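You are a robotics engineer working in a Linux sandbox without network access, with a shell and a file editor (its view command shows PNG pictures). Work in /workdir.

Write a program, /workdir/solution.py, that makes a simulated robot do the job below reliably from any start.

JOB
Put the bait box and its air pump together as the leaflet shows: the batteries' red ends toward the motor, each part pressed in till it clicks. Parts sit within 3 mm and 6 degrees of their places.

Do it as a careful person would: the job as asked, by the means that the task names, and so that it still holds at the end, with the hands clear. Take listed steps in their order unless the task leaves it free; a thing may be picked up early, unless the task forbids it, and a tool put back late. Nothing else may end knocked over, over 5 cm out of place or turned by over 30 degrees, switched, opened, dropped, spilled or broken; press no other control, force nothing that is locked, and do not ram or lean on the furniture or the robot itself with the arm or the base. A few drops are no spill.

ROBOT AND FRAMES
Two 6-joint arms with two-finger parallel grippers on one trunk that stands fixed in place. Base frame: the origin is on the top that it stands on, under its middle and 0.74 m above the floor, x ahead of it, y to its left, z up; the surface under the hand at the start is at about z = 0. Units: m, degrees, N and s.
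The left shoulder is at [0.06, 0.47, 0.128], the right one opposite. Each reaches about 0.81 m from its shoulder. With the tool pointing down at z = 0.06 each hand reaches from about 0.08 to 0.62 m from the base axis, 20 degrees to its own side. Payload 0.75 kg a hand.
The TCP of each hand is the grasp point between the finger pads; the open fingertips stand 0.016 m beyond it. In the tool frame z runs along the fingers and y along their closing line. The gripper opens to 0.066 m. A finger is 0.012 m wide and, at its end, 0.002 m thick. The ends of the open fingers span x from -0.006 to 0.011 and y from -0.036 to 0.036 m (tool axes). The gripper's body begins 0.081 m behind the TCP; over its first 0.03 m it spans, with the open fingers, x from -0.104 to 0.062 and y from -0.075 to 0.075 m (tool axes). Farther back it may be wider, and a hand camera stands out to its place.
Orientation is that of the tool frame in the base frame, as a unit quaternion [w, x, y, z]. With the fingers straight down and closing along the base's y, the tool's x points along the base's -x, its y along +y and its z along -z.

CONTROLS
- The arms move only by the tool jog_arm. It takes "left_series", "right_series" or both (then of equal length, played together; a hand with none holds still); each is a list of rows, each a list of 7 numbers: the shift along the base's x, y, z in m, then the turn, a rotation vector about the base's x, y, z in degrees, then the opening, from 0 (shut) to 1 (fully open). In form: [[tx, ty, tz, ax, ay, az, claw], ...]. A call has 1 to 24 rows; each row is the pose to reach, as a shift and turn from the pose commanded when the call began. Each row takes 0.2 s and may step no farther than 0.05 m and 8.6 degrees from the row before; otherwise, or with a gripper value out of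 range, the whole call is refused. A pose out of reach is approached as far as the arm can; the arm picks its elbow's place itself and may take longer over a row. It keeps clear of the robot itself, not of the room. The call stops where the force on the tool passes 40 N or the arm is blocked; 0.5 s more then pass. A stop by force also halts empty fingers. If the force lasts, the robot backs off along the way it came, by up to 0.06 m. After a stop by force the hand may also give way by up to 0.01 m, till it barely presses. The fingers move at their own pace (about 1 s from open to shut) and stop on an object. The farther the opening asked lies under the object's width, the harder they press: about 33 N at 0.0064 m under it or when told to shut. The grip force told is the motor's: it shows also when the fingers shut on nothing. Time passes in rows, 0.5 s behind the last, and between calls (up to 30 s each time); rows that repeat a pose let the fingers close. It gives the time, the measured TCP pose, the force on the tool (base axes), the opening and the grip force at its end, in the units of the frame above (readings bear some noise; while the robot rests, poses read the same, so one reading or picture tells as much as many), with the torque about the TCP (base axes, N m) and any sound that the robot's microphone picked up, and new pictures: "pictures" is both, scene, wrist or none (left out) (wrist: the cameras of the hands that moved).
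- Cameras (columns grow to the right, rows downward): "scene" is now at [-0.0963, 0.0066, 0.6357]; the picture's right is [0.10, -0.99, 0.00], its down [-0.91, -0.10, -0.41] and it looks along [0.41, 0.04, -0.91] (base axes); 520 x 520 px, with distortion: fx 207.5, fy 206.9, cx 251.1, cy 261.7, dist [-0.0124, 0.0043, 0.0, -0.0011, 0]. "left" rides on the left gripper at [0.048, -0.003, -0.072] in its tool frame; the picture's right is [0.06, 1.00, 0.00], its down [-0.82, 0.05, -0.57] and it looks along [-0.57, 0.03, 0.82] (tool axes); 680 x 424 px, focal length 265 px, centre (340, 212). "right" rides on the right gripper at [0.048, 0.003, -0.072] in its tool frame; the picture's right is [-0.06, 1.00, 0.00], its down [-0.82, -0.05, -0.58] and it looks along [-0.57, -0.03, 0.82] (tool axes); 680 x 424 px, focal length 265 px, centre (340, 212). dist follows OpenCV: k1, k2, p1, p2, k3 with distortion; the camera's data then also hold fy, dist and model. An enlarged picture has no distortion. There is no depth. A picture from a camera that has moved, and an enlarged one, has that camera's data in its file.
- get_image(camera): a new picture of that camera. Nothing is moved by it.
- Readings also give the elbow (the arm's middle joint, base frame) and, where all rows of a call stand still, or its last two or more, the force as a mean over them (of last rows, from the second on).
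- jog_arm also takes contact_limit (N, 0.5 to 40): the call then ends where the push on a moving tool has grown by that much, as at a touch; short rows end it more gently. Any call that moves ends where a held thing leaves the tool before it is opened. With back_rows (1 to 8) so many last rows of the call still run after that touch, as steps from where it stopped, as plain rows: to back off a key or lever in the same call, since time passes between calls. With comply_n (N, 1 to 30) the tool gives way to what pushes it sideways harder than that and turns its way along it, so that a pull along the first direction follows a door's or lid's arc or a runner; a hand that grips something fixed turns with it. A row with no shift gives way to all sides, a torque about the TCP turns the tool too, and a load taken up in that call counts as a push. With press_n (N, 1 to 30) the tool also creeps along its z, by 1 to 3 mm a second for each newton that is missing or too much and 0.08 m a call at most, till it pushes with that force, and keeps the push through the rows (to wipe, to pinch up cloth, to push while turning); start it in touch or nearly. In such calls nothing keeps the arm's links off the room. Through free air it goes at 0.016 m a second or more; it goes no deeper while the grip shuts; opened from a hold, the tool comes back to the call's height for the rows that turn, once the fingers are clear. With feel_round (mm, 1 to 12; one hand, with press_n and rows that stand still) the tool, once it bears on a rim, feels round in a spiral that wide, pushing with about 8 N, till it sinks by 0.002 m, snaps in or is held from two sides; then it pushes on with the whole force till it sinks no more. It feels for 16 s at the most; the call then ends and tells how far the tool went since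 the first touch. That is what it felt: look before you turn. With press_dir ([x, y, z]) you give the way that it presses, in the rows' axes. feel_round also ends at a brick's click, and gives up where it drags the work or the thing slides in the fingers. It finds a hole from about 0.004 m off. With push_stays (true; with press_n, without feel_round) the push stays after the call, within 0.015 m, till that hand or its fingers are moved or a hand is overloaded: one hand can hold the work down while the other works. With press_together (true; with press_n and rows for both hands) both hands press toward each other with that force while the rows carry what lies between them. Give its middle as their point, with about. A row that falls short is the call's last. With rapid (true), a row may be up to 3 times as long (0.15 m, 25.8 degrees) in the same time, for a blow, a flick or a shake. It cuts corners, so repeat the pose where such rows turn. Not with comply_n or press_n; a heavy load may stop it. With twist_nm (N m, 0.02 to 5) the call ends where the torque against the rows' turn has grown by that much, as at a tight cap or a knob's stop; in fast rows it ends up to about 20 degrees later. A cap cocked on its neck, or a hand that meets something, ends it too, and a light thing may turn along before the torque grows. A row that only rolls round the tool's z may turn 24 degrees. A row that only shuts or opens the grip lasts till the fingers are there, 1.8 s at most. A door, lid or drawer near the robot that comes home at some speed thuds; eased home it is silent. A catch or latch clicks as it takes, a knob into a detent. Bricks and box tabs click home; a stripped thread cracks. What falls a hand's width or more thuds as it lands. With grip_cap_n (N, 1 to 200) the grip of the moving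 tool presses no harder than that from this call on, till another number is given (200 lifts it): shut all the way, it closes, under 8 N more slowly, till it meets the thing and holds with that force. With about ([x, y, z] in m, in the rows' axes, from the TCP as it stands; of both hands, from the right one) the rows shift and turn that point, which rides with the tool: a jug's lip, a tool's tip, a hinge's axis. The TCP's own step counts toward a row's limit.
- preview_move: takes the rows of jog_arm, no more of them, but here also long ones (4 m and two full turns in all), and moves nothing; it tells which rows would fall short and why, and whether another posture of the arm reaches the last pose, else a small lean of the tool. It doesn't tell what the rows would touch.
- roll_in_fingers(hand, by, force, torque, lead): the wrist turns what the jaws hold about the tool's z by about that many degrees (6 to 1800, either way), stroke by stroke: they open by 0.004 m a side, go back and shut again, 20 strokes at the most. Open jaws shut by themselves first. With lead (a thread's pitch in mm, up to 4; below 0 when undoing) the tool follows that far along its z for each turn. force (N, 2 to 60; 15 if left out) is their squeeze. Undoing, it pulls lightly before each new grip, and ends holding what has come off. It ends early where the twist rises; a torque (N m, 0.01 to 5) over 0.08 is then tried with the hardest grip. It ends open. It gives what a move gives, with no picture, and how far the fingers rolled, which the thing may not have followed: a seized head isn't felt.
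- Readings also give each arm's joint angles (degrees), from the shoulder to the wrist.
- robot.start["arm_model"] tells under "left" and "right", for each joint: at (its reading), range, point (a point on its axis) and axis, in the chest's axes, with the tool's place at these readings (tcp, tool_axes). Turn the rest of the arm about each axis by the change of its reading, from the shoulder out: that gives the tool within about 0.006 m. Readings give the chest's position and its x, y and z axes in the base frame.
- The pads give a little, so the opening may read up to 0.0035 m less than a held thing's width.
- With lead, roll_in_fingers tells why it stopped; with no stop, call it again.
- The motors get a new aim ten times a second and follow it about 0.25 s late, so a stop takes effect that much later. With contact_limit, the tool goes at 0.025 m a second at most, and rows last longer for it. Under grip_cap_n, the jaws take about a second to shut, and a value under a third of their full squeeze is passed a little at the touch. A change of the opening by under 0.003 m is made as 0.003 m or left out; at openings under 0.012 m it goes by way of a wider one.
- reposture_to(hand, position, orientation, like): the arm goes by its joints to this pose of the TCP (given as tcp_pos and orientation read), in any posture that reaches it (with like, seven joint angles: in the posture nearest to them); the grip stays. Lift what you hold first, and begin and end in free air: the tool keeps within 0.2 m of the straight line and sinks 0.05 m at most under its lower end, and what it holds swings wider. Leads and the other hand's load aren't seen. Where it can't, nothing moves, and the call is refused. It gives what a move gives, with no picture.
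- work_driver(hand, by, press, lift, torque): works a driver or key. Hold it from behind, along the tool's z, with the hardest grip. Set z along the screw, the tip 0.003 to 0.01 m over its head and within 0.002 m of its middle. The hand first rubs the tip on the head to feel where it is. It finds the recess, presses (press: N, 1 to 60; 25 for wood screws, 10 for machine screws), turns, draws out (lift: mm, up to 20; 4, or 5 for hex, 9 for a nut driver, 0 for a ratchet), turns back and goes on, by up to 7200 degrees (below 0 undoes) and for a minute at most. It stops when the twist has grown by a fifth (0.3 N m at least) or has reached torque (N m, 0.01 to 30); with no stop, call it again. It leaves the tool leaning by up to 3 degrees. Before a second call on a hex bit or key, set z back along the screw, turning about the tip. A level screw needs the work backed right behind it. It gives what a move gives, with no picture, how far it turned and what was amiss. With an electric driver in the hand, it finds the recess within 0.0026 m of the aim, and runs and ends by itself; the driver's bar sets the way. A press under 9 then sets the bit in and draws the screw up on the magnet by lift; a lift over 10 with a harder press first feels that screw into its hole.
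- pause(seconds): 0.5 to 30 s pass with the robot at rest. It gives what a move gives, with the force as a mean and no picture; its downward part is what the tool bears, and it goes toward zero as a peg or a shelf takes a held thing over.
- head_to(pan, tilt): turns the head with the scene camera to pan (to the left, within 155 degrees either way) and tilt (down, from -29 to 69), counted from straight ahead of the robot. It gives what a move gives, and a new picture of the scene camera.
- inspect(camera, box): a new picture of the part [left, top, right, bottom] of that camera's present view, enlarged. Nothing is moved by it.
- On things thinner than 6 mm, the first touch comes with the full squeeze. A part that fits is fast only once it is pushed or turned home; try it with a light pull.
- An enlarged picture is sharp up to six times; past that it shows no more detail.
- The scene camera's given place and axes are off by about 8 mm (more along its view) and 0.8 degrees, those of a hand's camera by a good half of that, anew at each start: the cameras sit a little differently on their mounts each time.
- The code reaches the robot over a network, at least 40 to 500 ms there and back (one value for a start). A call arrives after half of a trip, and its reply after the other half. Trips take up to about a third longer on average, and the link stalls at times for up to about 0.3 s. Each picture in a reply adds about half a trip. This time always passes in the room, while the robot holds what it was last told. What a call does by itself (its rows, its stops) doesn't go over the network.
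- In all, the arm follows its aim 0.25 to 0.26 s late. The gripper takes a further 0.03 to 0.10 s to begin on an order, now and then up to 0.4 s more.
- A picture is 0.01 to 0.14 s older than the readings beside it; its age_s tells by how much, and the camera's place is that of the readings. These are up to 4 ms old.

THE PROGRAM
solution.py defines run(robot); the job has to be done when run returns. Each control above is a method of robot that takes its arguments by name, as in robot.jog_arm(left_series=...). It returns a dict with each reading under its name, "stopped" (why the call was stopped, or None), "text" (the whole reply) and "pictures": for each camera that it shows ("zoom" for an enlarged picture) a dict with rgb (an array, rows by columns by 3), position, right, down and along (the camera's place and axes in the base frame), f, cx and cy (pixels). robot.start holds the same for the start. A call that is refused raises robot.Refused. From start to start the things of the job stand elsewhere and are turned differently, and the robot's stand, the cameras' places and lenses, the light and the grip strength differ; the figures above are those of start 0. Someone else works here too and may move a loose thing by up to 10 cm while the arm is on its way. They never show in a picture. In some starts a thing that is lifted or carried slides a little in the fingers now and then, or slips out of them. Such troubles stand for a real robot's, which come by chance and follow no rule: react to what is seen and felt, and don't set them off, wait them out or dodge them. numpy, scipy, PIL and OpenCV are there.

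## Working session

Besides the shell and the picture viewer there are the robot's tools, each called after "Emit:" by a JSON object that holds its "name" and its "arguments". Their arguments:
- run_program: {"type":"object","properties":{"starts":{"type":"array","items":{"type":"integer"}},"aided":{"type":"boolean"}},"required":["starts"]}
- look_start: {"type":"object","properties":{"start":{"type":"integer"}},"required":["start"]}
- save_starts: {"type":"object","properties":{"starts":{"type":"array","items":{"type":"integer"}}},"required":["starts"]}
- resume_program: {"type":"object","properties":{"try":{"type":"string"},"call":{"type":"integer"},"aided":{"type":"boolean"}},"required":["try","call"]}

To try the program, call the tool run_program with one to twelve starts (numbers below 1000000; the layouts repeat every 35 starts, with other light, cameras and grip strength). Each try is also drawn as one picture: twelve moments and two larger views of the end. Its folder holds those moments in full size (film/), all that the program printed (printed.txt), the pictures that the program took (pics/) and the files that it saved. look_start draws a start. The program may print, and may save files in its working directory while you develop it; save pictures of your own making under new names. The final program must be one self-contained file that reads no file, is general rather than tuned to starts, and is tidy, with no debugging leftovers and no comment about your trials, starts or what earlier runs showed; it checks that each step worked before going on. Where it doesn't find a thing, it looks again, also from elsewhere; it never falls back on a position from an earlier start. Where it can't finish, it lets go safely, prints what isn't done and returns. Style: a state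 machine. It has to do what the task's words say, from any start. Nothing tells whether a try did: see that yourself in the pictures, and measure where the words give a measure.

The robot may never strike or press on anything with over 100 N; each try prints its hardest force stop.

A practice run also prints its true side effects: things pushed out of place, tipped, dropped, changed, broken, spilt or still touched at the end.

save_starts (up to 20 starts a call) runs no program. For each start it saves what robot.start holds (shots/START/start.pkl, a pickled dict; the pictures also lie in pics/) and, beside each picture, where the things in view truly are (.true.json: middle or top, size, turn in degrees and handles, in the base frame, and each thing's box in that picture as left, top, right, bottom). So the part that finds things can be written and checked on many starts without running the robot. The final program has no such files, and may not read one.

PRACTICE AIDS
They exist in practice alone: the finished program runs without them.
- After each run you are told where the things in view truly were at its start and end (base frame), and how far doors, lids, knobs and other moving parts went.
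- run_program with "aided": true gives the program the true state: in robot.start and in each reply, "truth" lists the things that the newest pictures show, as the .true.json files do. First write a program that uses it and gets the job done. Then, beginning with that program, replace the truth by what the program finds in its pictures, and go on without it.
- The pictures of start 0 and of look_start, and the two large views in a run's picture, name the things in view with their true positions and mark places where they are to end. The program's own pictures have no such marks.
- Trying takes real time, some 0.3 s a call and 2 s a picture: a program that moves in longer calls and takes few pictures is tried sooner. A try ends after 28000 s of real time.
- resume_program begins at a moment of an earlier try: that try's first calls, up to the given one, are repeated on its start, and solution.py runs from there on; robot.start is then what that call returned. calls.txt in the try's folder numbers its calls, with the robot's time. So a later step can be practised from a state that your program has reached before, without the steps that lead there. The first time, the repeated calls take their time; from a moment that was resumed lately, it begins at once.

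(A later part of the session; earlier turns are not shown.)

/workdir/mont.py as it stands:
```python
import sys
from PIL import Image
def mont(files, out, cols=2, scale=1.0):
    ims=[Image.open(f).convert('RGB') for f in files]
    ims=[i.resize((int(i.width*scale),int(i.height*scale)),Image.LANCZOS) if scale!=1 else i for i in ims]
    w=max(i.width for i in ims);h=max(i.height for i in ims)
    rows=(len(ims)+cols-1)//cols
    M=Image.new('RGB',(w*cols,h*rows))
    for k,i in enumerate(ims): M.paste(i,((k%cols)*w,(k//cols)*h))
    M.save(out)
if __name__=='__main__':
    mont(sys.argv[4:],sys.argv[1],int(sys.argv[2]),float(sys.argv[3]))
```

Emit:
{"name": "run_program", "arguments": {"starts": [0,2,10,15], "aided": true}}

```text
start 0: the program ran to its end; ended at 510 s after 416 calls; force stops 0; side effects: none; picture: runs/013_start0/film.png
truly, at the start (base frame, m): bait box middle [0.191, 0.009, 0.043], turned -178.0 degrees; bait box lid middle [0.264, 0.24, 0.019], turned -22.0 degrees; air pump middle [0.132, -0.223, 0.02], turned 55.0 degrees; battery middle [0.365, 0.028, 0.013], turned 72.0 degrees; battery middle [0.313, -0.291, 0.013], turned 130.0 degrees; battery cover middle [0.503, 0.295, 0.017], turned -48.0 degrees; air pipe middle [0.464, -0.286, 0.077], turned -91.0 degrees; hatch plug middle [0.448, -0.051, 0.015], turned 121.0 degrees; parts stand middle [0.43, -0.235, 0.025], turned -91.0 degrees
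truly, at the end (base frame, m): bait box middle [0.19, 0.007, 0.043], turned -178.0 degrees; bait box lid middle [0.19, 0.007, 0.097], turned -178.0 degrees; air pump middle [0.192, -0.031, 0.12], turned -178.0 degrees; battery cover middle [0.215, -0.031, 0.126], turned 1.0 degrees; air pipe middle [0.13, 0.0, 0.094], turned -179.0 degrees; hatch plug middle [0.242, 0.034, 0.1], turned -179.0 degrees; parts stand middle [0.43, -0.236, 0.025], turned -90.0 degrees
TAKE lid left cost 0.0 call 19 [ 0. -0. -1.] hold 1
INSERT lid call 29
  sunk True [ 0.33  0.39 -0.48  0.39  0.05 -0.05] [0.8, -2.1, 2.4]
  left [ 0.45  0.26 -0.28 -0.06  0.14 -0.09]
TAKE pump right cost 4.9 call 62 [-0.63  0.45 -0.63] hold 17
INSERT pump call 73
  sunk False [ 1.06  0.54  0.95  0.03 -0.09  0.56] [0.7, 0.8, 4.2]
  left [ 0.38  0.01  1.84 -0.25 -0.11 -0.07]
PRESS 0.00046838879100881756
  pressed True [-0.17  0.13  0.31 -0.46  0.93  0.08]
TAKE battery left cost 3.3 call 133 [-0.08 -0.25 -0.97] hold 3
INSERT battery call 143
  sunk False [-0.93  0.38 14.73  0.4  -0.15  0.19] [2.4, -13.2, 4.8]
  left [-2.64 -0.53 15.33  0.39 -8.46  0.44]
TAKE battery right cost 1.4 call 177 [-0.  0. -1.] hold 0
INSERT battery call 187
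  sunk True [ 0.53  0.42 -1.81  0.08 -0.37 -0.14] [-2.6, -5.5, -2.9]
  left [-0.25  0.19 -0.37  0.08 -0.14  0.17]
TAKE cover left cost 1.4 call 220 [ 0.17 -0.19 -0.97] hold 5
INSERT cover call 232
  sunk False [-2.13  0.27  5.86  0.51  0.1   0.31] [0.8, -5.8, 6.7]
  left [-0.14  0.75  7.9   1.02 -7.38  0.23]
PRESS 0.6195719420300806
  pressed False [ 0.1   1.05  6.75  0.31 -7.54 -0.22]
TAKE pipe right cost 1.4 call 307 [-0.05  0.01 -1.  ] hold 0
INSERT pipe call 318
  sunk True [ 0.15  0.78  2.65 -0.05  0.04 -0.28] [-0.9, -5.7, -0.8]
  left [ 2.58  2.26  3.29  0.65 -1.34 -0.56]
TAKE plug right cost 1.2 call 362 [ 0.21  0.13 -0.97] hold 4
INSERT plug call 372
  sunk True [ 0.5   1.66  0.36  0.25  0.17 -0.02] [0.2, -1.0, 2.1]
  left [ 0.11  0.51  1.26  0.94 -0.58  0.22]

start 2: the program ran to its end; ended at 229 s after 186 calls; force stops 0; side effects: bait cell is still touched; picture: runs/013_start2/film.png
truly, at the start (base frame, m): bait box middle [0.255, 0.043, 0.043], turned -123.0 degrees; bait box lid middle [0.276, 0.313, 0.019], turned 39.0 degrees; air pump middle [0.189, -0.204, 0.02], turned -88.0 degrees; battery middle [0.462, -0.261, 0.013], turned -22.0 degrees; battery middle [0.42, -0.035, 0.013], turned 109.0 degrees; battery cover middle [0.479, 0.332, 0.017], turned 2.0 degrees; air pipe middle [0.361, -0.23, 0.077], turned -92.0 degrees; hatch plug middle [0.467, 0.22, 0.015], turned -70.0 degrees; parts stand middle [0.328, -0.178, 0.025], turned -92.0 degrees; bait box leaflet middle [0.645, 0.032, 0.133], turned -88.0 degrees
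truly, at the end (base frame, m): bait box middle [0.254, 0.039, 0.043], turned -123.0 degrees; bait box lid middle [0.254, 0.039, 0.097], turned -124.0 degrees; air pump middle [0.286, 0.018, 0.12], turned -123.0 degrees; battery middle [0.283, 0.013, 0.125], turned -123.0 degrees; battery middle [0.42, -0.035, 0.013], turned 109.0 degrees; battery cover middle [0.479, 0.332, 0.017], turned 2.0 degrees; air pipe middle [0.361, -0.23, 0.077], turned -92.0 degrees; hatch plug middle [0.467, 0.22, 0.015], turned -70.0 degrees; parts stand middle [0.328, -0.178, 0.025], turned -92.0 degrees; bait box leaflet middle [0.645, 0.032, 0.133], turned -88.0 degrees
TAKE lid left cost 0.0 call 19 [ 0. -0. -1.] hold 0
INSERT lid call 31
  sunk True [ 0.48  0.02 -1.25  0.2  -0.21 -0.  ] [-1.1, 1.3, 2.1]
  left [ 0.24 -0.58 -0.95  0.6  -0.05 -0.1 ]
TAKE pump right cost 4.3 call 67 [ 0.71  0.02 -0.71] hold 18
INSERT pump call 80
  sunk True [ 0.18  0.48 -0.11  0.16  0.37  0.05] [-2.5, -4.8, 1.0]
  left [ 0.2   0.3   0.73  0.84 -0.02  0.18]
TAKE battery right cost 4.3 call 110 [-0.46  0.19 -0.87] hold 7
INSERT battery call 126
  sunk False [ 3.15  0.81  1.2   0.12 -0.41  0.18] [1.5, 2.6, 6.5]
  left [ 0.5   0.4   1.56  0.22 -0.27  0.66]
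PRESS 0.26476114704259923
Traceback (most recent call last):
  File "solution.py", line 1324, in run
    if k: insert(cell, thing, tr, parent, ss[k[0]]); break
          ~~~~~~^^^^^^^^^^^^^^^^^^^^^^^^^^^^^^^^^^^
  File "solution.py", line 1294, in insert
    arm.settle(spot(0.02), sideways=1.5 * MM); arm.settle(spot(0.006), sideways=1 * MM)
                                               ~~~~~~~~~~^^^^^^^^^^^^^^^^^^^^^^^^^^^^^^
  File "solution.py", line 1219, in settle
    n = DEV['calls']; e0 = difference(self.tool.frame, goal) / U; r = _settle(self, goal, *a, **k)
                                                                      ~~~~~~~^^^^^^^^^^^^^^^^^^^^^
  File "solution.py", line 776, in settle
    raise Trouble(f'the {self.side} hand met something')
<run_path>.Trouble: the right hand met something

start 10: the program ran to its end; ended at 646 s after 393 calls; force stops 0; side effects: none; picture: runs/013_start10/film.png
truly, at the start (base frame, m): bait box middle [0.175, -0.002, 0.043], turned -86.0 degrees; bait box lid middle [0.396, 0.105, 0.019], turned 78.0 degrees; air pump middle [0.123, -0.225, 0.02], turned 54.0 degrees; battery middle [0.373, -0.325, 0.013], turned -98.0 degrees; battery middle [0.404, -0.242, 0.013], turned 159.0 degrees; battery cover middle [0.513, 0.267, 0.017], turned 175.0 degrees; air pipe middle [0.468, -0.168, 0.077], turned -80.0 degrees; hatch plug middle [0.401, 0.404, 0.015], turned 164.0 degrees; parts stand middle [0.424, -0.125, 0.025], turned -80.0 degrees; bait box leaflet middle [0.636, 0.003, 0.133], turned -87.0 degrees
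truly, at the end (base frame, m): bait box middle [0.174, -0.005, 0.043], turned -87.0 degrees; bait box lid middle [0.174, -0.005, 0.097], turned -87.0 degrees; air pump middle [0.212, -0.003, 0.12], turned -87.0 degrees; battery cover middle [0.211, 0.019, 0.119], turned 93.0 degrees; air pipe middle [0.188, -0.064, 0.093], turned -88.0 degrees; hatch plug middle [0.145, 0.046, 0.1], turned 153.0 degrees; parts stand middle [0.425, -0.124, 0.025], turned -79.0 degrees
TAKE lid left cost 0.3 call 19 [ 0. -0. -1.] hold 0
INSERT lid call 29
  sunk True [-0.03 -0.32 -0.68 -0.01 -0.13 -0.01] [0.3, 0.9, 2.8]
  left [-0.21 -0.36 -0.62  0.44 -0.28  0.07]
TAKE pump right cost 5.8 call 66 [-0.57  0.41 -0.71] hold 19
PUT pump call 79
TAKE pump right cost 0.0 call 94 [-0.  0. -1.] hold 1
INSERT pump call 104
  sunk True [ 1.43  0.43 -0.72  0.02 -0.04  0.1 ] [-3.6, -9.0, -3.1]
  left [0.29 0.37 0.25 0.04 0.07 0.23]
TAKE battery right cost 1.8 call 131 [-0. -0. -1.] hold 1
INSERT battery call 148
  sunk True [ 0.29 -0.28 -2.3  -0.15 -0.39 -0.07] [3.4, 9.5, 10.9]
  left [-0.84  0.06 -0.39 -0.09  0.76  0.25]
TAKE battery right cost 3.9 call 177 [ 0.47 -0.18 -0.87] hold 7
INSERT battery call 190
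  sunk True [ 1.83 -0.04  0.35  0.13 -0.14  0.13] [-1.6, -5.2, 0.4]
  left [-0.87  0.01  0.84  0.14 -3.62  0.79]
TAKE cover left cost 0.2 call 236 [ 0. -0. -1.] hold 1
INSERT cover call 246
  sunk True [ 0.27  0.07 -0.54  0.12 -0.24 -0.02] [0.3, 0.5, 3.5]
  left [-0.04  0.11 -0.6   0.35 -0.14  0.05]
TAKE pipe right cost 1.5 call 294 [ 0.21  0.03 -0.98] hold 2
INSERT pipe call 312
  sunk False [-1.75  0.58 11.9   0.18  0.39  0.15] [-1.2, -6.3, -1.0]
  left [ 1.82  2.88 12.44  2.14 -1.09 -1.11]
TAKE plug left cost 0.6 call 353 [-0. -0. -1.] hold 41
INSERT plug call 364
  sunk True [-0.09 -0.34  0.78  0.02 -0.14  0.06] [-0.2, 1.9, 2.6]
  left [ 0.12 -0.47  0.49 -1.11 -0.08  0.13]

start 15: the program ran to its end; ended at 125 s after 79 calls; force stops 0; side effects: none; picture: runs/013_start15/film.png
truly, at the start (base frame, m): bait box middle [0.296, 0.001, 0.043], turned -90.0 degrees; bait box lid middle [0.306, 0.269, 0.019], turned -167.0 degrees; air pump middle [0.111, -0.232, 0.02], turned -93.0 degrees; battery middle [0.556, -0.247, 0.013], turned 127.0 degrees; battery middle [0.123, -0.046, 0.013], turned -150.0 degrees; battery cover middle [0.417, 0.472, 0.017], turned 140.0 degrees; air pipe middle [0.353, -0.244, 0.077], turned -76.0 degrees; hatch plug middle [0.485, -0.123, 0.015], turned 35.0 degrees; parts stand middle [0.307, -0.204, 0.025], turned -76.0 degrees
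truly, at the end (base frame, m): bait box middle [0.295, 0.002, 0.043], turned -90.0 degrees; bait box lid middle [0.295, 0.002, 0.097], turned -90.0 degrees; air pump middle [0.111, -0.232, 0.02], turned -93.0 degrees; battery middle [0.556, -0.247, 0.013], turned 127.0 degrees; battery middle [0.123, -0.046, 0.013], turned -150.0 degrees; battery cover middle [0.417, 0.472, 0.017], turned 140.0 degrees; air pipe middle [0.353, -0.244, 0.077], turned -76.0 degrees; hatch plug middle [0.485, -0.123, 0.015], turned 35.0 degrees; parts stand middle [0.307, -0.204, 0.025], turned -76.0 degrees
TAKE lid left cost 0.9 call 19 [ 0.06 -0.25 -0.97] hold 2
INSERT lid call 29
  sunk True [-0.7  -1.25  0.57 -0.13 -0.01  0.12] [1.7, -5.5, -0.3]
  left [ 0.07 -0.88 -0.39 -0.18 -0.18 -0.  ]
TAKE pump right cost 8.6 call 70 [ 0.84 -0.04 -0.55] hold 15
Traceback (most recent call last):
  File "solution.py", line 1322, in run
    use(tr.arm); take(cell, thing, tr)
                 ~~~~^^^^^^^^^^^^^^^^^
  File "solution.py", line 1256, in take
    arm.settle(thing.frame @ hold.frame, sideways=1 * MM, upright=1.5 * MM, angle=1 * DEG)
    ~~~~~~~~~~^^^^^^^^^^^^^^^^^^^^^^^^^^^^^^^^^^^^^^^^^^^^^^^^^^^^^^^^^^^^^^^^^^^^^^^^^^^^
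  File "solution.py", line 1219, in settle
    n = DEV['calls']; e0 = difference(self.tool.frame, goal) / U; r = _settle(self, goal, *a, **k)
                                                                      ~~~~~~~^^^^^^^^^^^^^^^^^^^^^
  File "solution.py", line 774, in settle
    self.move(goal, pace=0.012)
    ~~~~~~~~~^^^^^^^^^^^^^^^^^^
  File "solution.py", line 766, in move
    self.drive(self.kinematics.solve(np.array(frames))[0])
    ~~~~~~~~~~^^^^^^^^^^^^^^^^^^^^^^^^^^^^^^^^^^^^^^^^^^^^
  File "solution.py", line 1224, in drive
    r = _drive(self, postures, push)
  File "solution.py", line 754, in drive
    raise Trouble(f'the {self.side} arm {reply["stopped"] or "fell short"}')
<run_path>.Trouble: the right arm fell short
```

```bash
cd /workdir && head -2 runs/013_start0/log.txt | cut -c1-700; awk '/INSERT battery/,/TAKE battery right/' runs/013_start0/log.txt | cut -c1-200 | grep -v TRUTH | head -40; echo ....; awk '/INSERT pipe/,/TAKE plug/' runs/013_start10/log.txt | cut -c1-220 | grep -v TRUTH
```

```text
{'stopped': None, 'text': 'every row is in reach', 'every row is in reach': '', 'truth': [{'name': 'bait box', 'centre': [0.191, 0.009, 0.043], 'size': [0.2, 0.14, 0.085], 'yaw': -178.0, 'tilt': 0, 'foot_top_z': [0.0, 0.085]}, {'name': 'bait box lid', 'centre': [0.264, 0.24, 0.019], 'size': [0.202, 0.142, 0.038], 'yaw': -22.0, 'tilt': 0, 'foot_top_z': [0.0, 0.038]}, {'name': 'air pump', 'centre': [0.132, -0.223, 0.02], 'size': [0.164, 0.04, 0.055], 'yaw': 55.0, 'tilt': 90, 'foot_top_z': [0.0, 0.04]}, {'name': 'battery', 'centre': [0.365, 0.028, 0.013], 'size': [0.05, 0.026, 0.026], 'yaw': 72.0, 'tilt': 0, 'foot_top_z': [0.0, 0.026]}, {'name': 'battery', 'centre': [0.313, -0.291, 0.013], 'siz
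{'stopped': None, 'text': "left hand would fall short: row 2 (row 2: the arm would meet the robot's body; short by 0.091 m and 0.0 degrees; no clear posture reaches the last pose from here)", 'left hand would fall short': "row 2 (row 2: the arm would meet the robot's body; short by 0.091 m and 0.0 degrees; no clear posture reaches the last pose from here)", 'truth': [{'name': 'bait box', 'centre': [0.191, 0.009, 0.043], 'size': [0.2, 0.14, 0.085], 'yaw': -178.0, 'tilt': 0, 'foot_top_z': [0.0, 0.085]}, {'name': 'bait box lid', 'centre': [0.264, 0.24, 0.019], 'size': [0.202, 0.142, 0.038], 'yaw': -22.0, 'tilt': 0, 'foot_top_z': [0.0, 0.038]}, {'name': 'air pump', 'centre': [0.132, -0.223, 0.02
INSERT battery call 143
  look 35 left: lid 0.98/361 d0.8,0.2 x0; pump 0.79/163 d0.2,0.2 x0; cove 1.00/48 d0.9,0.1 x0; batt 0.81/139 d0.8,0.4 x0; batt 0.70/132 d1.6,0.1 x0
  look 36 scene: lid 1.00/51 d1.7,0.0 x0
  settle 4 [ 3.2 -3.6 35.   3.5 -1.7 -0.3] -> [-0.4  0.6  1.8 -0.1  0.1  0. ]
  look 37 left: lid 0.98/259 d0.2,0.0 x0; pump 0.78/140 d0.2,0.3 x1; plug 0.91/84 d1.0,0.1 x1; batt 0.70/126 d0.1,0.0 x0; batt 0.60/108 d0.7,0.0 x0
  look 38 scene: lid 1.00/61 d1.5,0.0 x0
  settle 7 [-0.6  0.3  9.9  0.1 -0.1 -0.1] -> [-1.  -1.   0.5 -0.1 -0.2 -0.2]
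  above [ 0.66  0.89 24.55  0.12  0.21 -0.23]
    push 0.0 [-1.8 -0.4 21.8 -0.3  0.3 -0. ] [3.7, -18.9, 1.8] 0.0244
    push 0 [-0.7 -0.1 20.4 -0.3  0.3  0.1] [-1.2, 3.3, -1.8] 0.0244
    push 0.8 [-0.5 -0.2 18.4 -0.2  0.1 -0.4] [0.1, -8.7, 6.4] 0.0244
    push 0.8 [-0.1  0.2 17.2 -0.3 -0.1  0.2] [2.1, -10.8, 7.0] 0.0244
    push 1.8 [-0.1  0.2 17.2 -0.3 -0.1  0.2] [-0.6, 7.2, 0.9] 0.0244
    push 4.3 [-0.2  0.1 17.1 -0.3 -0.1  0.2] [-1.2, 8.4, 0.1] 0.0244
    push 6.6 [ 0.1  0.3 16.8 -0.3  0.4  0.4] [-0.5, 1.2, 4.9] 0.0244
    push 7 [ 0.3  0.1 16.1 -0.3  0.3  0.3] [1.0, -5.8, 7.6] 0.0244
    push None [ 0.8 -0.3 14.7 -0.4  0.1  0.2] [2.4, -13.2, 4.8] 0.0244
  sunk False [-0.93  0.38 14.73  0.4  -0.15  0.19] [2.4, -13.2, 4.8]
  look 39 left: lid 0.90/199 d0.4,0.1 x0; pump 0.75/279 d0.3,0.3 x1; plug 1.00/52 d0.3,0.0 x0; batt 0.73/113 d0.4,7.7 x9; batt 0.63/104 d0.7,0.1 x0
  seen [-1.51  0.23 14.84  0.36 -7.55  0.69]
  look 40 left: lid 0.99/484 d0.2,0.1 x0; pump 0.85/591 d0.4,0.3 x1; plug 0.92/216 d2.3,0.1 x1; NO-batt 0.43/121 d3.0,2.4 x5; batt 0.72/132 d1.2,0.1 x0
  look 41 scene: lid 1.00/41 d1.2,0.0 x0; batt 0.88/50 d1.6,1.0 x1
  left [-2.64 -0.53 15.33  0.39 -8.46  0.44]
TAKE battery right cost 1.4 call 177 [-0.  0. -1.] hold 0
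INSERT battery call 187
  look 45 right: lid 0.99/487 d0.8,0.2 x1; pump 0.65/343 d0.5,0.2 x0; batt 0.85/68 d2.3,0.3 x2; batt 0.74/164 d0.6,0.5 x0
  look 46 scene: lid 1.00/430 d1.2,0.0 x0; pump 0.86/246 d3.6,0.0 x1; batt 0.65/128 d0.5,0.7 x0
  settle 2 [ 3.5  3.6 27.9  0.8  0.6  0.3] -> [-0.6 -0.1 -0.8 -0.4  0.2  0.1]
  look 47 right: lid 0.99/487 d0.4,0.1 x0; pump 0.61/353 d0.5,0.1 x0; batt 0.67/104 d0.4,0.6 x0; batt 0.72/152 d0.4,0.3 x0
  look 48 scene: lid 1.00/392 d1.1,0.0 x0; pump 0.73/85 d0.3,0.0 x0; batt 0.76/94 d0.2,0.4 x0
  settle 2 [-0.4  0.   7.2 -0.3 -0.   0. ] -> [-0.5 -0.1 -1.2  0.  -0.1  0.2]
  above [ 0.35  0.09 22.85 -0.03  0.11  0.25]
    push 0.0 [-0.6  0.3 22.5  0.2  0.1 -0.1] [1.5, 3.4, 3.5] 0.0248
    push 2.3 [-0.2 -0.4 21.1  0.2 -0.  -0.1] [0.8, 2.7, 2.9] 0.0248
    push 3.2 [-0.1 -0.2 20.3  0.2 -0.  -0.1] [1.0, 2.3, 3.5] 0.0248
    push 4.8 [-0.3 -0.8 16.8 -0.3  0.1 -0.1] [0.0, 0.3, 2.4] 0.0248
    push 2.7 [ 0.2 -0.7 16.2 -0.4  0.  -0.1] [0.9, 2.1, 3.8] 0.0248
    push 4.7 [-0.1 -1.1 14.2 -0.4  0.  -0.1] [2.2, 6.3, 2.4] 0.0248
    push 4.7 [-0.5 -1.7  9.6 -0.5  0.  -0. ] [3.9, 10.3, 1.5] 0.0248
    push 1.1 [ 0.  -0.6  8.6 -0.1 -0.1  0. ] [2.0, 7.4, 2.2] 0.0248
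....
INSERT pipe call 312
  look 68 right: lid 1.00/288 d0.8,0.2 x0; pump 0.97/128 d0.6,0.3 x4; cove 0.72/196 d1.8,0.6 x10; pipe 0.79/148 d2.6,0.2 x2
  look 69 scene: NO-box 0.32/22 d1.2,0.0 x0; lid 0.99/237 d1.0,0.1 x0; pump 1.00/160 d0.3,0.1 x1; cove 0.98/365 d1.2,0.5 x0
  settle 4 [ 1.1 -0.2 24.  -0.8 -1.1 -0.3] -> [ 0.8 -0.4  1.1  0.  -0.3  0. ]
  look 70 right: lid 1.00/296 d0.4,0.1 x0; pump 1.00/92 d0.3,0.1 x0; cove 0.69/188 d1.4,0.4 x3; pipe 0.70/132 d1.5,0.1 x1
  look 71 scene: NO-box 0.52/36 d0.4,0.0 x0; lid 0.97/207 d1.1,0.1 x0; pump 1.00/151 d0.5,0.1 x0; cove 0.96/366 d1.2,0.3 x1
  settle 7 [ 0.3 -0.5  9.7 -0.  -0.5 -0. ] -> [ 0.6  1.   0.2  0.1 -0.2  0.3]
  above [-0.64  1.58 75.    0.16  0.08  0.31]
  settle 4 [ 0.6  1.  52.2  0.1 -0.2  0.3] -> [-0.2 -0.3  0.6 -0.3  0.1  0.1]
  look 72 right: lid 1.00/288 d0.7,0.1 x0; pump 1.00/92 d0.5,0.0 x0; cove 0.90/196 d0.6,0.2 x2; pipe 0.70/132 d1.0,0.1 x0
  look 73 scene: NO-box 0.42/27 d1.2,0.0 x0; lid 0.96/166 d0.9,0.1 x0; pump 1.00/113 d0.2,0.1 x1; cove 0.94/287 d1.1,0.1 x0
  settle 5 [ 0.2 -0.6  9.1 -0.2 -0.1  0.1] -> [-0.2  0.   0.7 -0.3 -0.2  0. ]
  above [ 0.69  0.26 15.55  0.17 -0.29  0.02]
    push 0.0 [ 0.2  2.1 15.   0.5  0.1  0. ] [1.1, 6.8, 2.4] 0.0131
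    push 2.1 [-0.1  1.2 12.5  0.5  0.1  0.1] [2.8, 8.9, 1.1] 0.0131
    push 1.3 [ 0.   1.  12.1  0.5 -0.   0.2] [0.8, 0.5, 5.4] 0.0131
    push 3.9 [ 0.   1.1 12.1  0.4 -0.2  0. ] [1.8, 2.7, 8.5] 0.0131
    push 6.9 [ 0.   1.1 12.   0.4 -0.2  0. ] [-0.5, 0.8, 10.0] 0.0131
    push None [ 0.   1.1 12.1  0.4 -0.2  0.2] [-1.2, -6.3, -1.0] 0.0131
  sunk False [-1.75  0.58 11.9   0.18  0.39  0.15] [-1.2, -6.3, -1.0]
  look 74 right: lid 1.00/286 d2.7,0.2 x3; pump 1.00/90 d0.3,0.0 x0; cove 0.82/143 d0.5,0.2 x1; pipe 0.74/136 d1.8,0.7 x0
  seen [ 1.62  2.65 10.95  0.72 -0.1   0.03]
  look 75 right: lid 1.00/540 d0.4,0.1 x0; pump 1.00/144 d0.4,0.0 x0; cove 0.71/224 d0.4,0.1 x0; pipe 0.80/164 d3.0,2.1 x3
  look 76 scene: NO-box 0.48/29 d1.1,0.0 x0; lid 0.97/181 d0.9,0.0 x0; pump 0.96/123 d0.5,0.2 x1; cove 0.96/328 d0.7,0.1 x0; NO-pipe 0.77/89 d8.5,1.0 x31
  left [ 1.82  2.88 12.44  2.14 -1.09 -1.11]
TAKE plug left cost 0.6 call 353 [-0. -0. -1.] hold 41
```

View /workdir/runs/013_start10/film.png

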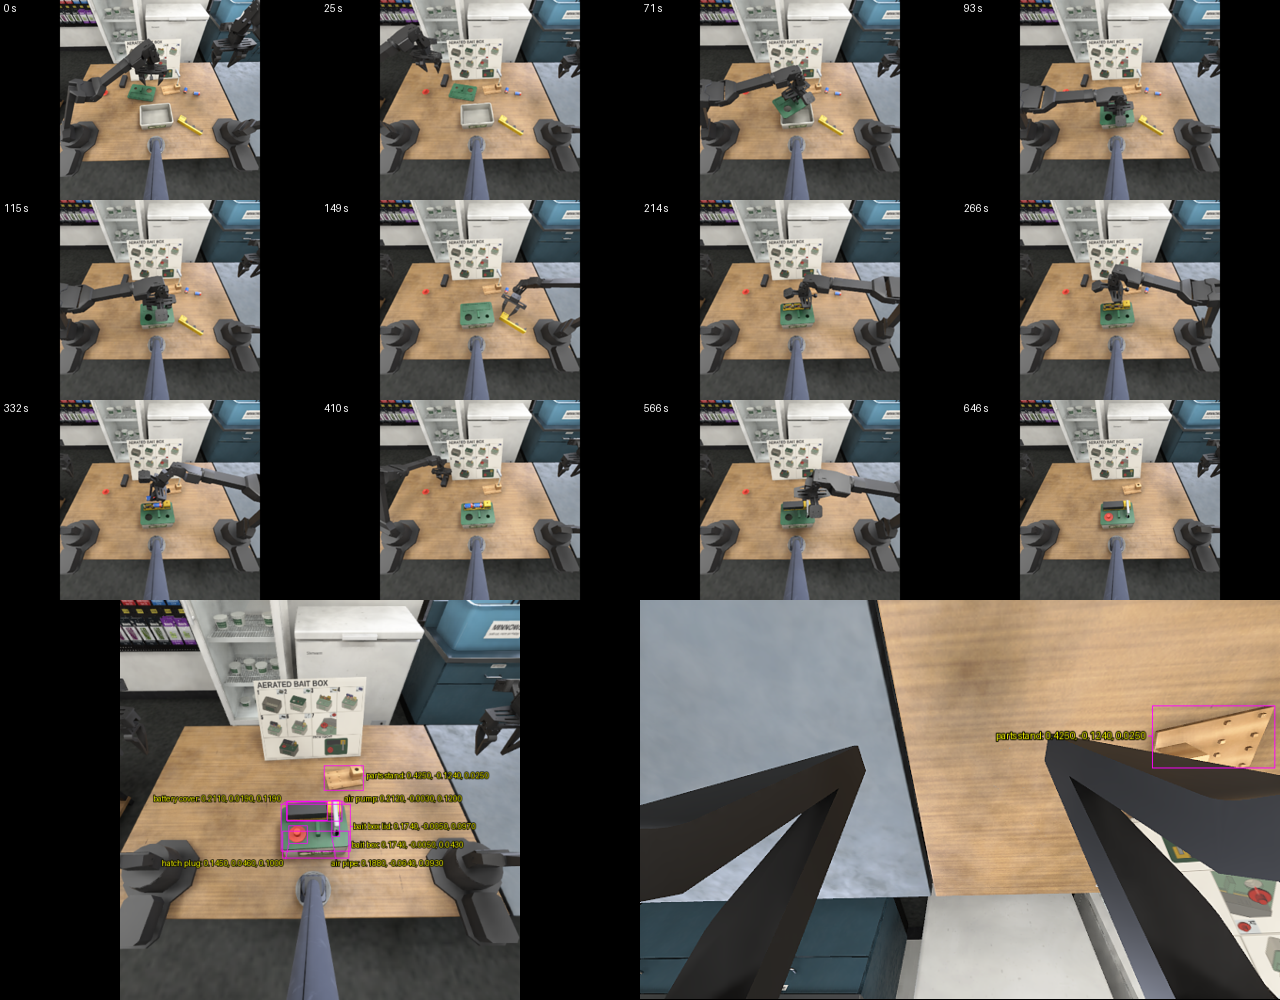

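```bash
cd /workdir && for s in 0 10 2; do grep -n "heard\|^INSERT\|^PRESS\|^TAKE" runs/013_start$s/log.txt | cut -c1-150; grep TRUTH runs/013_start$s/log.txt | tail -1; done; awk '/INSERT pipe/,/TAKE plug/' runs/013_start0/log.txt | cut -c1-220 | grep -v TRUTH | tail -22
```

```text
14:TAKE lid left cost 0.0 call 19 [ 0. -0. -1.] hold 1
22:INSERT lid call 29
42:  call 54 t72 {} stopped: None {'heard': 'snap'} F [-2.2, 5.5, 15.2] w 0.0133
52:TAKE pump right cost 4.9 call 62 [-0.63  0.45 -0.63] hold 17
60:INSERT pump call 73
93:PRESS 0.00046838879100881756
105:  call 126 t170 {} stopped: None {'heard': 'snap'} F [-0.9, -2.1, 15.2] w 0.0
112:TAKE battery left cost 3.3 call 133 [-0.08 -0.25 -0.97] hold 3
120:INSERT battery call 143
144:TAKE battery right cost 1.4 call 177 [-0.  0. -1.] hold 0
152:INSERT battery call 187
174:  call 211 t273 {} stopped: None {'heard': 'snap'} F [0.0, 2.2, 6.2] w 0.0248
184:TAKE cover left cost 1.4 call 220 [ 0.17 -0.19 -0.97] hold 5
192:INSERT cover call 232
234:PRESS 0.6195719420300806
259:TAKE pipe right cost 1.4 call 307 [-0.05  0.01 -1.  ] hold 0
267:INSERT pipe call 318
291:  call 355 t443 {} stopped: None {'heard': 'snap'} F [0.2, 0.7, 19.3] w 0.0129
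301:TAKE plug right cost 1.2 call 362 [ 0.21  0.13 -0.97] hold 4
309:INSERT plug call 372
336:  call 406 t499 {} stopped: None {'heard': 'snap'} F [1.7, 4.0, 18.8] w 0.0204
  TRUTH bait box [190   7  43] y-178 t0; bait box lid [190   7  97] y-178 t0; air pump [192 -31 120] y-178 t0; battery [186 -32 125] y-178 t25; battery [241 -30 116] y-178 t43; battery cover [215 -31 126] y1 t7; air pipe [130   0  94] y-179 t0; hatch plug [242  34 100] y-179 t0
14:TAKE lid left cost 0.3 call 19 [ 0. -0. -1.] hold 0
22:INSERT lid call 29
44:  call 57 t107 {} stopped: None {'heard': 'snap'} F [1.6, -7.4, 26.4] w 0.0133
54:TAKE pump right cost 5.8 call 66 [-0.57  0.41 -0.71] hold 19
77:TAKE pump right cost 0.0 call 94 [-0.  0. -1.] hold 1
85:INSERT pump call 104
105:  call 124 t222 {} stopped: None {'heard': 'snap'} F [-0.8, -2.6, 23.5] w 0.0393
115:TAKE battery right cost 1.8 call 131 [-0. -0. -1.] hold 1
123:INSERT battery call 148
144:  call 170 t292 {} stopped: None {'heard': 'snap'} F [3.3, 9.7, 15.4] w 0.0246
154:TAKE battery right cost 3.9 call 177 [ 0.47 -0.18 -0.87] hold 7
162:INSERT battery call 190
188:  call 228 t380 {} stopped: None {'heard': 'snap'} F [0.9, 0.9, 15.2] w 0.0246
198:TAKE cover left cost 0.2 call 236 [ 0. -0. -1.] hold 1
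206:INSERT cover call 246
238:  call 286 t467 {} stopped: None {'heard': 'snap'} F [1.7, -5.2, 20.0] w 0.0389
248:TAKE pipe right cost 1.5 call 294 [ 0.21  0.03 -0.98] hold 2
256:INSERT pipe call 312
282:TAKE plug left cost 0.6 call 353 [-0. -0. -1.] hold 41
290:INSERT plug call 364
307:  call 383 t630 {} stopped: None {'heard': 'snap'} F [1.8, -1.2, 17.0] w 0.0205
  TRUTH bait box [174  -5  43] y-87 t0; bait box lid [174  -5  97] y-87 t0; air pump [212  -3 120] y-87 t0; battery [212  -8 115] y-86 t4; battery [209  47 117] y-86 t9; battery cover [211  19 119] y93 t0; air pipe [188 -64  93] y-88 t7; hatch plug [145  46 100] y153 t0
14:TAKE lid left cost 0.0 call 19 [ 0. -0. -1.] hold 0
22:INSERT lid call 31
44:  call 58 t80 {} stopped: None {'heard': 'snap'} F [2.9, -7.4, 24.7] w 0.0133
54:TAKE pump right cost 4.3 call 67 [ 0.71  0.02 -0.71] hold 18
62:INSERT pump call 80
81:  call 103 t142 {} stopped: None {'heard': 'snap'} F [2.0, -1.6, 18.3] w 0.0412
91:TAKE battery right cost 4.3 call 110 [-0.46  0.19 -0.87] hold 7
99:INSERT battery call 126
142:PRESS 0.26476114704259923
  TRUTH bait box [254  39  43] y-123 t0; bait box lid [254  39  97] y-124 t0; air pump [286  18 120] y-123 t0; battery [283  13 125] y-123 t25; battery [420 -35  13] y109 t0; battery cover [479 332  17] y2 t0; air pipe [ 361 -230   77] y-92 t3; hatch plug [467 220  15] y-70 t0
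  above [ 1.79 -0.23 16.3  -0.18 -0.28  0.44]
    push 0.0 [ 0.8 -0.1 13.5  0.1  0.  -0.2] [1.3, 1.4, 4.4] 0.0129
    push 0 [-0.3 -0.8 10.   0.   0.1 -0. ] [0.7, 3.3, 3.5] 0.0129
    push 0 [-0.5 -1.1  6.7  0.   0.1  0. ] [0.2, 4.3, 4.2] 0.0129
    push 0 [-0.3 -0.8  5.3 -0.   0.   0. ] [-0.5, -0.7, 3.6] 0.0129
    push 0.9 [-0.7 -0.5  3.8  0.3  0.   0. ] [1.3, 8.6, 12.5] 0.0129
    push 1.6 [-0.6 -0.7  3.8  0.  -0.2 -0.3] [-0.9, -5.9, 3.3] 0.0129
    push 4.6 [-0.7 -0.4  3.7  0.1 -0.1 -0.1] [0.0, 4.2, 14.2] 0.0129
    push 7.4 [-0.8 -0.4  3.7  0.1 -0.1 -0.1] [-1.2, -4.3, 10.2] 0.0129
    push 10.3 [-0.7 -0.4  3.6  0.1  0.2  0. ] [0.1, 1.1, 16.2] 0.0129
    push 13.1 [-0.7 -0.5  3.5  0.1  0.  -0.3] [0.0, 4.3, 20.0] 0.0129
    push 15.9 [-0.7 -0.6  3.5  0.3  0.  -0.3] [-1.8, -1.3, 19.6] 0.0129
  call 355 t443 {} stopped: None {'heard': 'snap'} F [0.2, 0.7, 19.3] w 0.0129
    push 18.8 [-0.6 -0.8  2.4  0.1 -0.1 -0.3] [0.2, 0.7, 19.3] 0.0129
    push None [-0.5 -0.9  2.6  0.  -0.  -0.3] [-0.9, -5.7, -0.8] 0.0129
  sunk True [ 0.15  0.78  2.65 -0.05  0.04 -0.28] [-0.9, -5.7, -0.8]
  look 74 right: box 0.75/232 d1.1,0.2 x1; lid 0.99/339 d0.6,0.1 x0; pump 1.00/260 d0.2,0.1 x0; cove 0.87/218 d0.8,0.1 x1; pipe 0.81/140 d2.2,1.0 x1
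  seen [ 1.48  1.61  3.07  0.21 -0.89 -0.6 ]
  look 75 right: box 0.73/192 d0.4,0.0 x0; lid 0.97/592 d0.4,0.1 x0; pump 0.95/328 d0.8,0.1 x1; cove 0.88/300 d1.0,0.0 x2; plug 0.88/144 d0.9,0.1 x0; pipe 0.69/160 d1.6,0.7 x1
  look 76 scene: lid 1.00/108 d1.1,0.0 x0
  left [ 2.58  2.26  3.29  0.65 -1.34 -0.56]
TAKE plug right cost 1.2 call 362 [ 0.21  0.13 -0.97] hold 4
```

```bash
cd /workdir && python3 mont.py v/a.png 2 1.0 runs/013_start10/o072.jpg runs/013_start10/o074.jpg runs/013_start10/o075.jpg runs/013_start10/o076.jpg
```

```text
(no output)
```

View /workdir/v/a.png

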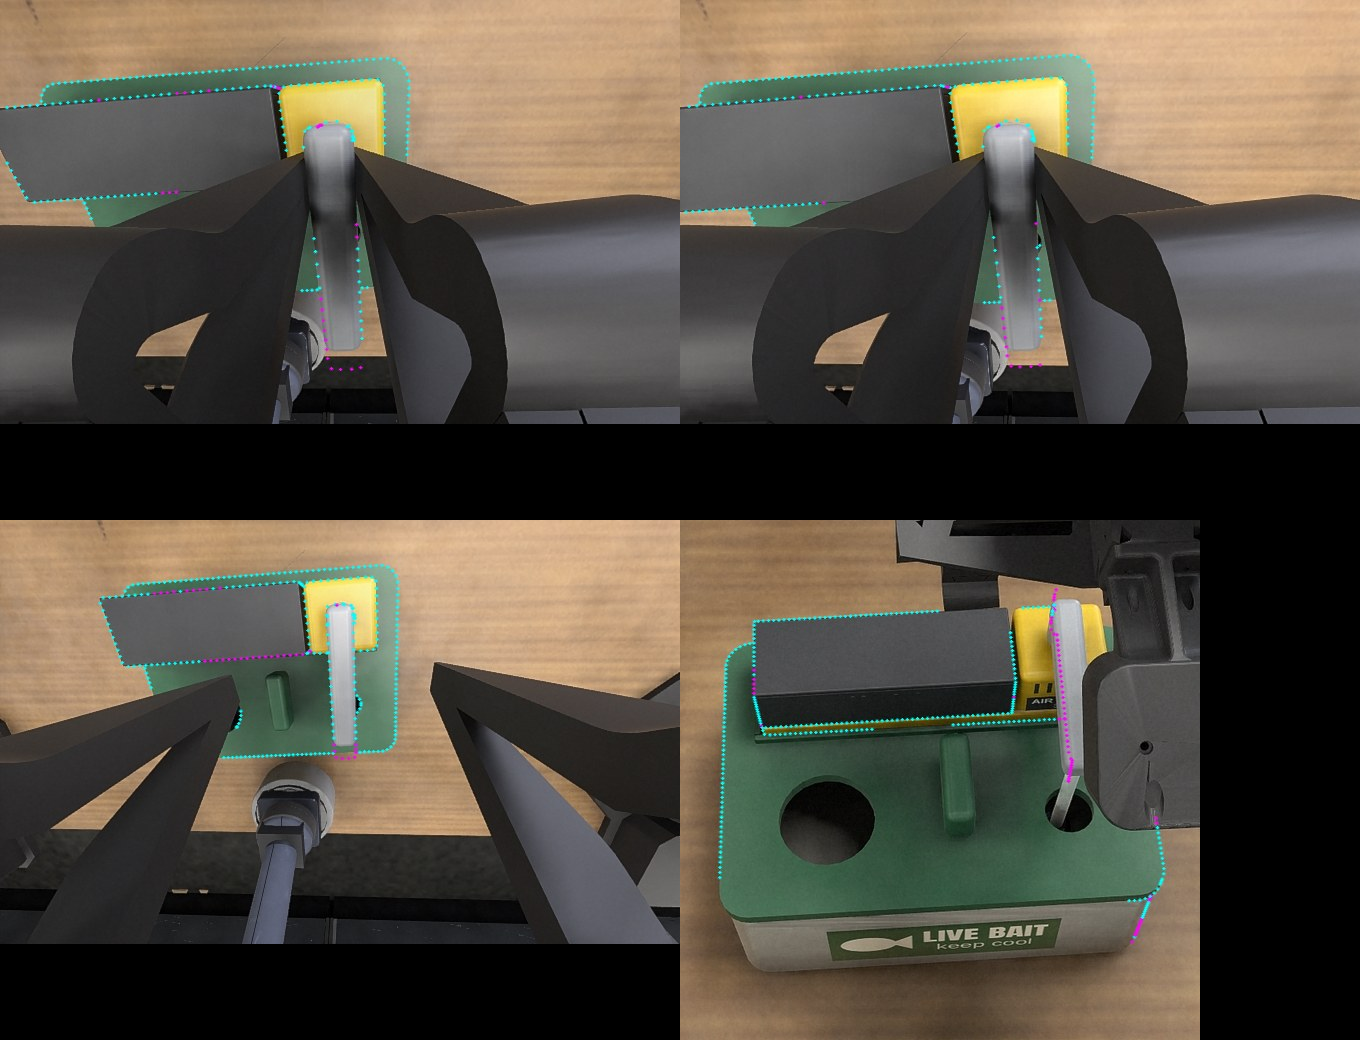

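```bash
cd /workdir && python3 mont.py v/a.png 2 1.0 runs/013_start0/o037.jpg runs/013_start0/o039.jpg runs/013_start0/o040.jpg runs/013_start0/o047.jpg; awk '/INSERT battery/,/PRESS/' runs/013_start2/log.txt | cut -c1-170 | grep -v TRUTH | tail -38
```

```text
  look 35 scene: box 0.95/229 d2.7,0.0 x0; lid 1.00/536 d1.9,0.1 x0; pump 0.93/489 d0.9,0.1 x0; plug 0.89/120 d3.5,0.0 x0
  settle 6 [-0.1  1.   8.7  0.3 -0.2  0.2] -> [-0.2 -0.4 -0.1 -0.2 -0.1  0.1]
  above [ 0.46  0.55 23.85  0.25 -0.13  0.08]
    push 0.0 [ 0.3 -0.2 22.5  0.   0.1  0.2] [0.3, 0.7, 2.9] 0.0247
    push 0.6 [ 0.1 -0.8 20.4  0.   0.1  0.2] [1.0, 0.1, 3.9] 0.0247
    push 0.5 [ 0.  -0.3 18.6  0.1  0.1  0.2] [-0.7, -0.5, 5.9] 0.0247
    push 0.7 [ 0.3  0.1 18.4  0.3  0.1  0.1] [0.8, 1.6, 6.3] 0.0247
    push 2.3 [ 0.4  0.5 17.4  0.5 -0.1  0.1] [-1.1, -3.0, 2.9] 0.0247
    push 3.3 [ 0.5  0.5 17.3  0.2 -0.   0. ] [-2.4, -7.0, 2.2] 0.0247
    push 5.0 [ 0.3 -0.2 16.4  0.1  0.  -0.1] [1.8, 5.2, 7.3] 0.0247
    push 6.0 [ 0.1 -0.9 14.   0.1 -0.1  0. ] [1.5, 3.0, 7.8] 0.0247
    push 5.6 [ 0.3 -0.8 12.3 -0.1  0.   0.1] [-1.7, -3.7, 4.9] 0.0247
    push 5.9 [ 0.1 -1.7  8.9 -0.2 -0.   0.1] [1.3, 2.7, 7.1] 0.0247
    push 4.6 [-0.3 -2.1  5.7 -0.5  0.3  0. ] [-0.7, -4.3, 7.0] 0.0245
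    push 3.5 [ 0.1 -1.2  5.7 -0.1  0.2 -0. ] [-0.2, -1.3, 8.5] 0.0245
    push 5.4 [ 0.3 -1.2  5.6  0.   0.1 -0. ] [1.2, 1.4, 11.6] 0.0245
    push 7.1 [ 0.3 -1.1  5.5 -0.  -0.  -0. ] [-0.3, -1.6, 11.1] 0.0245
    push 8.9 [ 0.3 -1.1  5.4  0.1 -0.1 -0. ] [0.4, 1.3, 13.8] 0.0245
    push 10.7 [ 0.3 -1.1  5.4  0.1 -0.1 -0. ] [-1.7, -5.2, 8.6] 0.0245
    push 12.5 [ 0.2 -1.1  5.4  0.1  0.   0. ] [-2.5, -6.0, 11.0] 0.0245
    push 14.4 [ 0.2 -1.1  5.4 -0.1  0.1 -0. ] [-1.7, -3.2, 15.4] 0.0245
    push 16.2 [ 0.2 -1.1  5.4  0.1  0.2  0.1] [0.9, 2.4, 17.2] 0.0245
    push 18.1 [ 0.2 -1.1  5.4  0.1  0.2  0.1] [0.1, 2.1, 17.1] 0.0245
    push 20.0 [ 0.2 -1.1  5.4 -0.1  0.1 -0. ] [0.6, -0.1, 16.2] 0.0245
    push 21.8 [ 0.2 -1.2  5.2 -0.1 -0.2 -0.1] [4.5, 9.7, 20.3] 0.0245
    push 23.5 [ 0.2 -1.2  5.2 -0.2 -0.   0.1] [1.8, 4.5, 20.8] 0.0245
    push 25.3 [-0.6 -2.8  2.9 -0.7  0.3  0. ] [3.7, 7.4, 21.5] 0.0243
    push 25.1 [-0.5 -2.9  2.9 -0.6  0.3  0.1] [3.0, 7.4, 26.2] 0.0243
    push 26 [-0.9 -3.2  1.4 -0.6  0.3  0.1] [4.9, 11.6, 26.0] 0.0243
    push 26 [-0.9 -3.2  1.2 -0.6  0.2  0. ] [4.5, 11.3, 29.2] 0.0243
    push None [-1.  -3.   1.2 -0.4  0.1  0.2] [1.5, 2.6, 6.5] 0.0243
  sunk False [ 3.15  0.81  1.2   0.12 -0.41  0.18] [1.5, 2.6, 6.5]
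  look 36 right: lid 0.87/96 d1.2,0.1 x0; pump 0.64/104 d1.8,0.5 x7; NO-batt 0.00/0 d0.0,0.0 x0; batt 0.91/160 d0.9,0.1 x0
  seen [ 0.5   0.4   1.56  0.22 -0.27  0.66]
  look 37 right: lid 0.97/392 d0.7,0.2 x0; pump 0.80/484 d1.2,0.3 x5; cove 1.00/384 d4.0,0.1 x2; plug 0.84/104 d1.0,0.0 x0; NO-batt 0.26/54 d0.6,0.3 x0; batt 0.88/212 d1.
  look 38 scene: box 0.96/235 d2.9,0.0 x1; lid 1.00/550 d1.7,0.1 x0; pump 0.87/540 d0.9,0.1 x0; plug 0.90/98 d1.6,0.0 x0; NO-batt 0.42/44 d1.2,1.7 x1
  left [ 0.5   0.4   1.56  0.22 -0.27  0.66]
PRESS 0.26476114704259923
```

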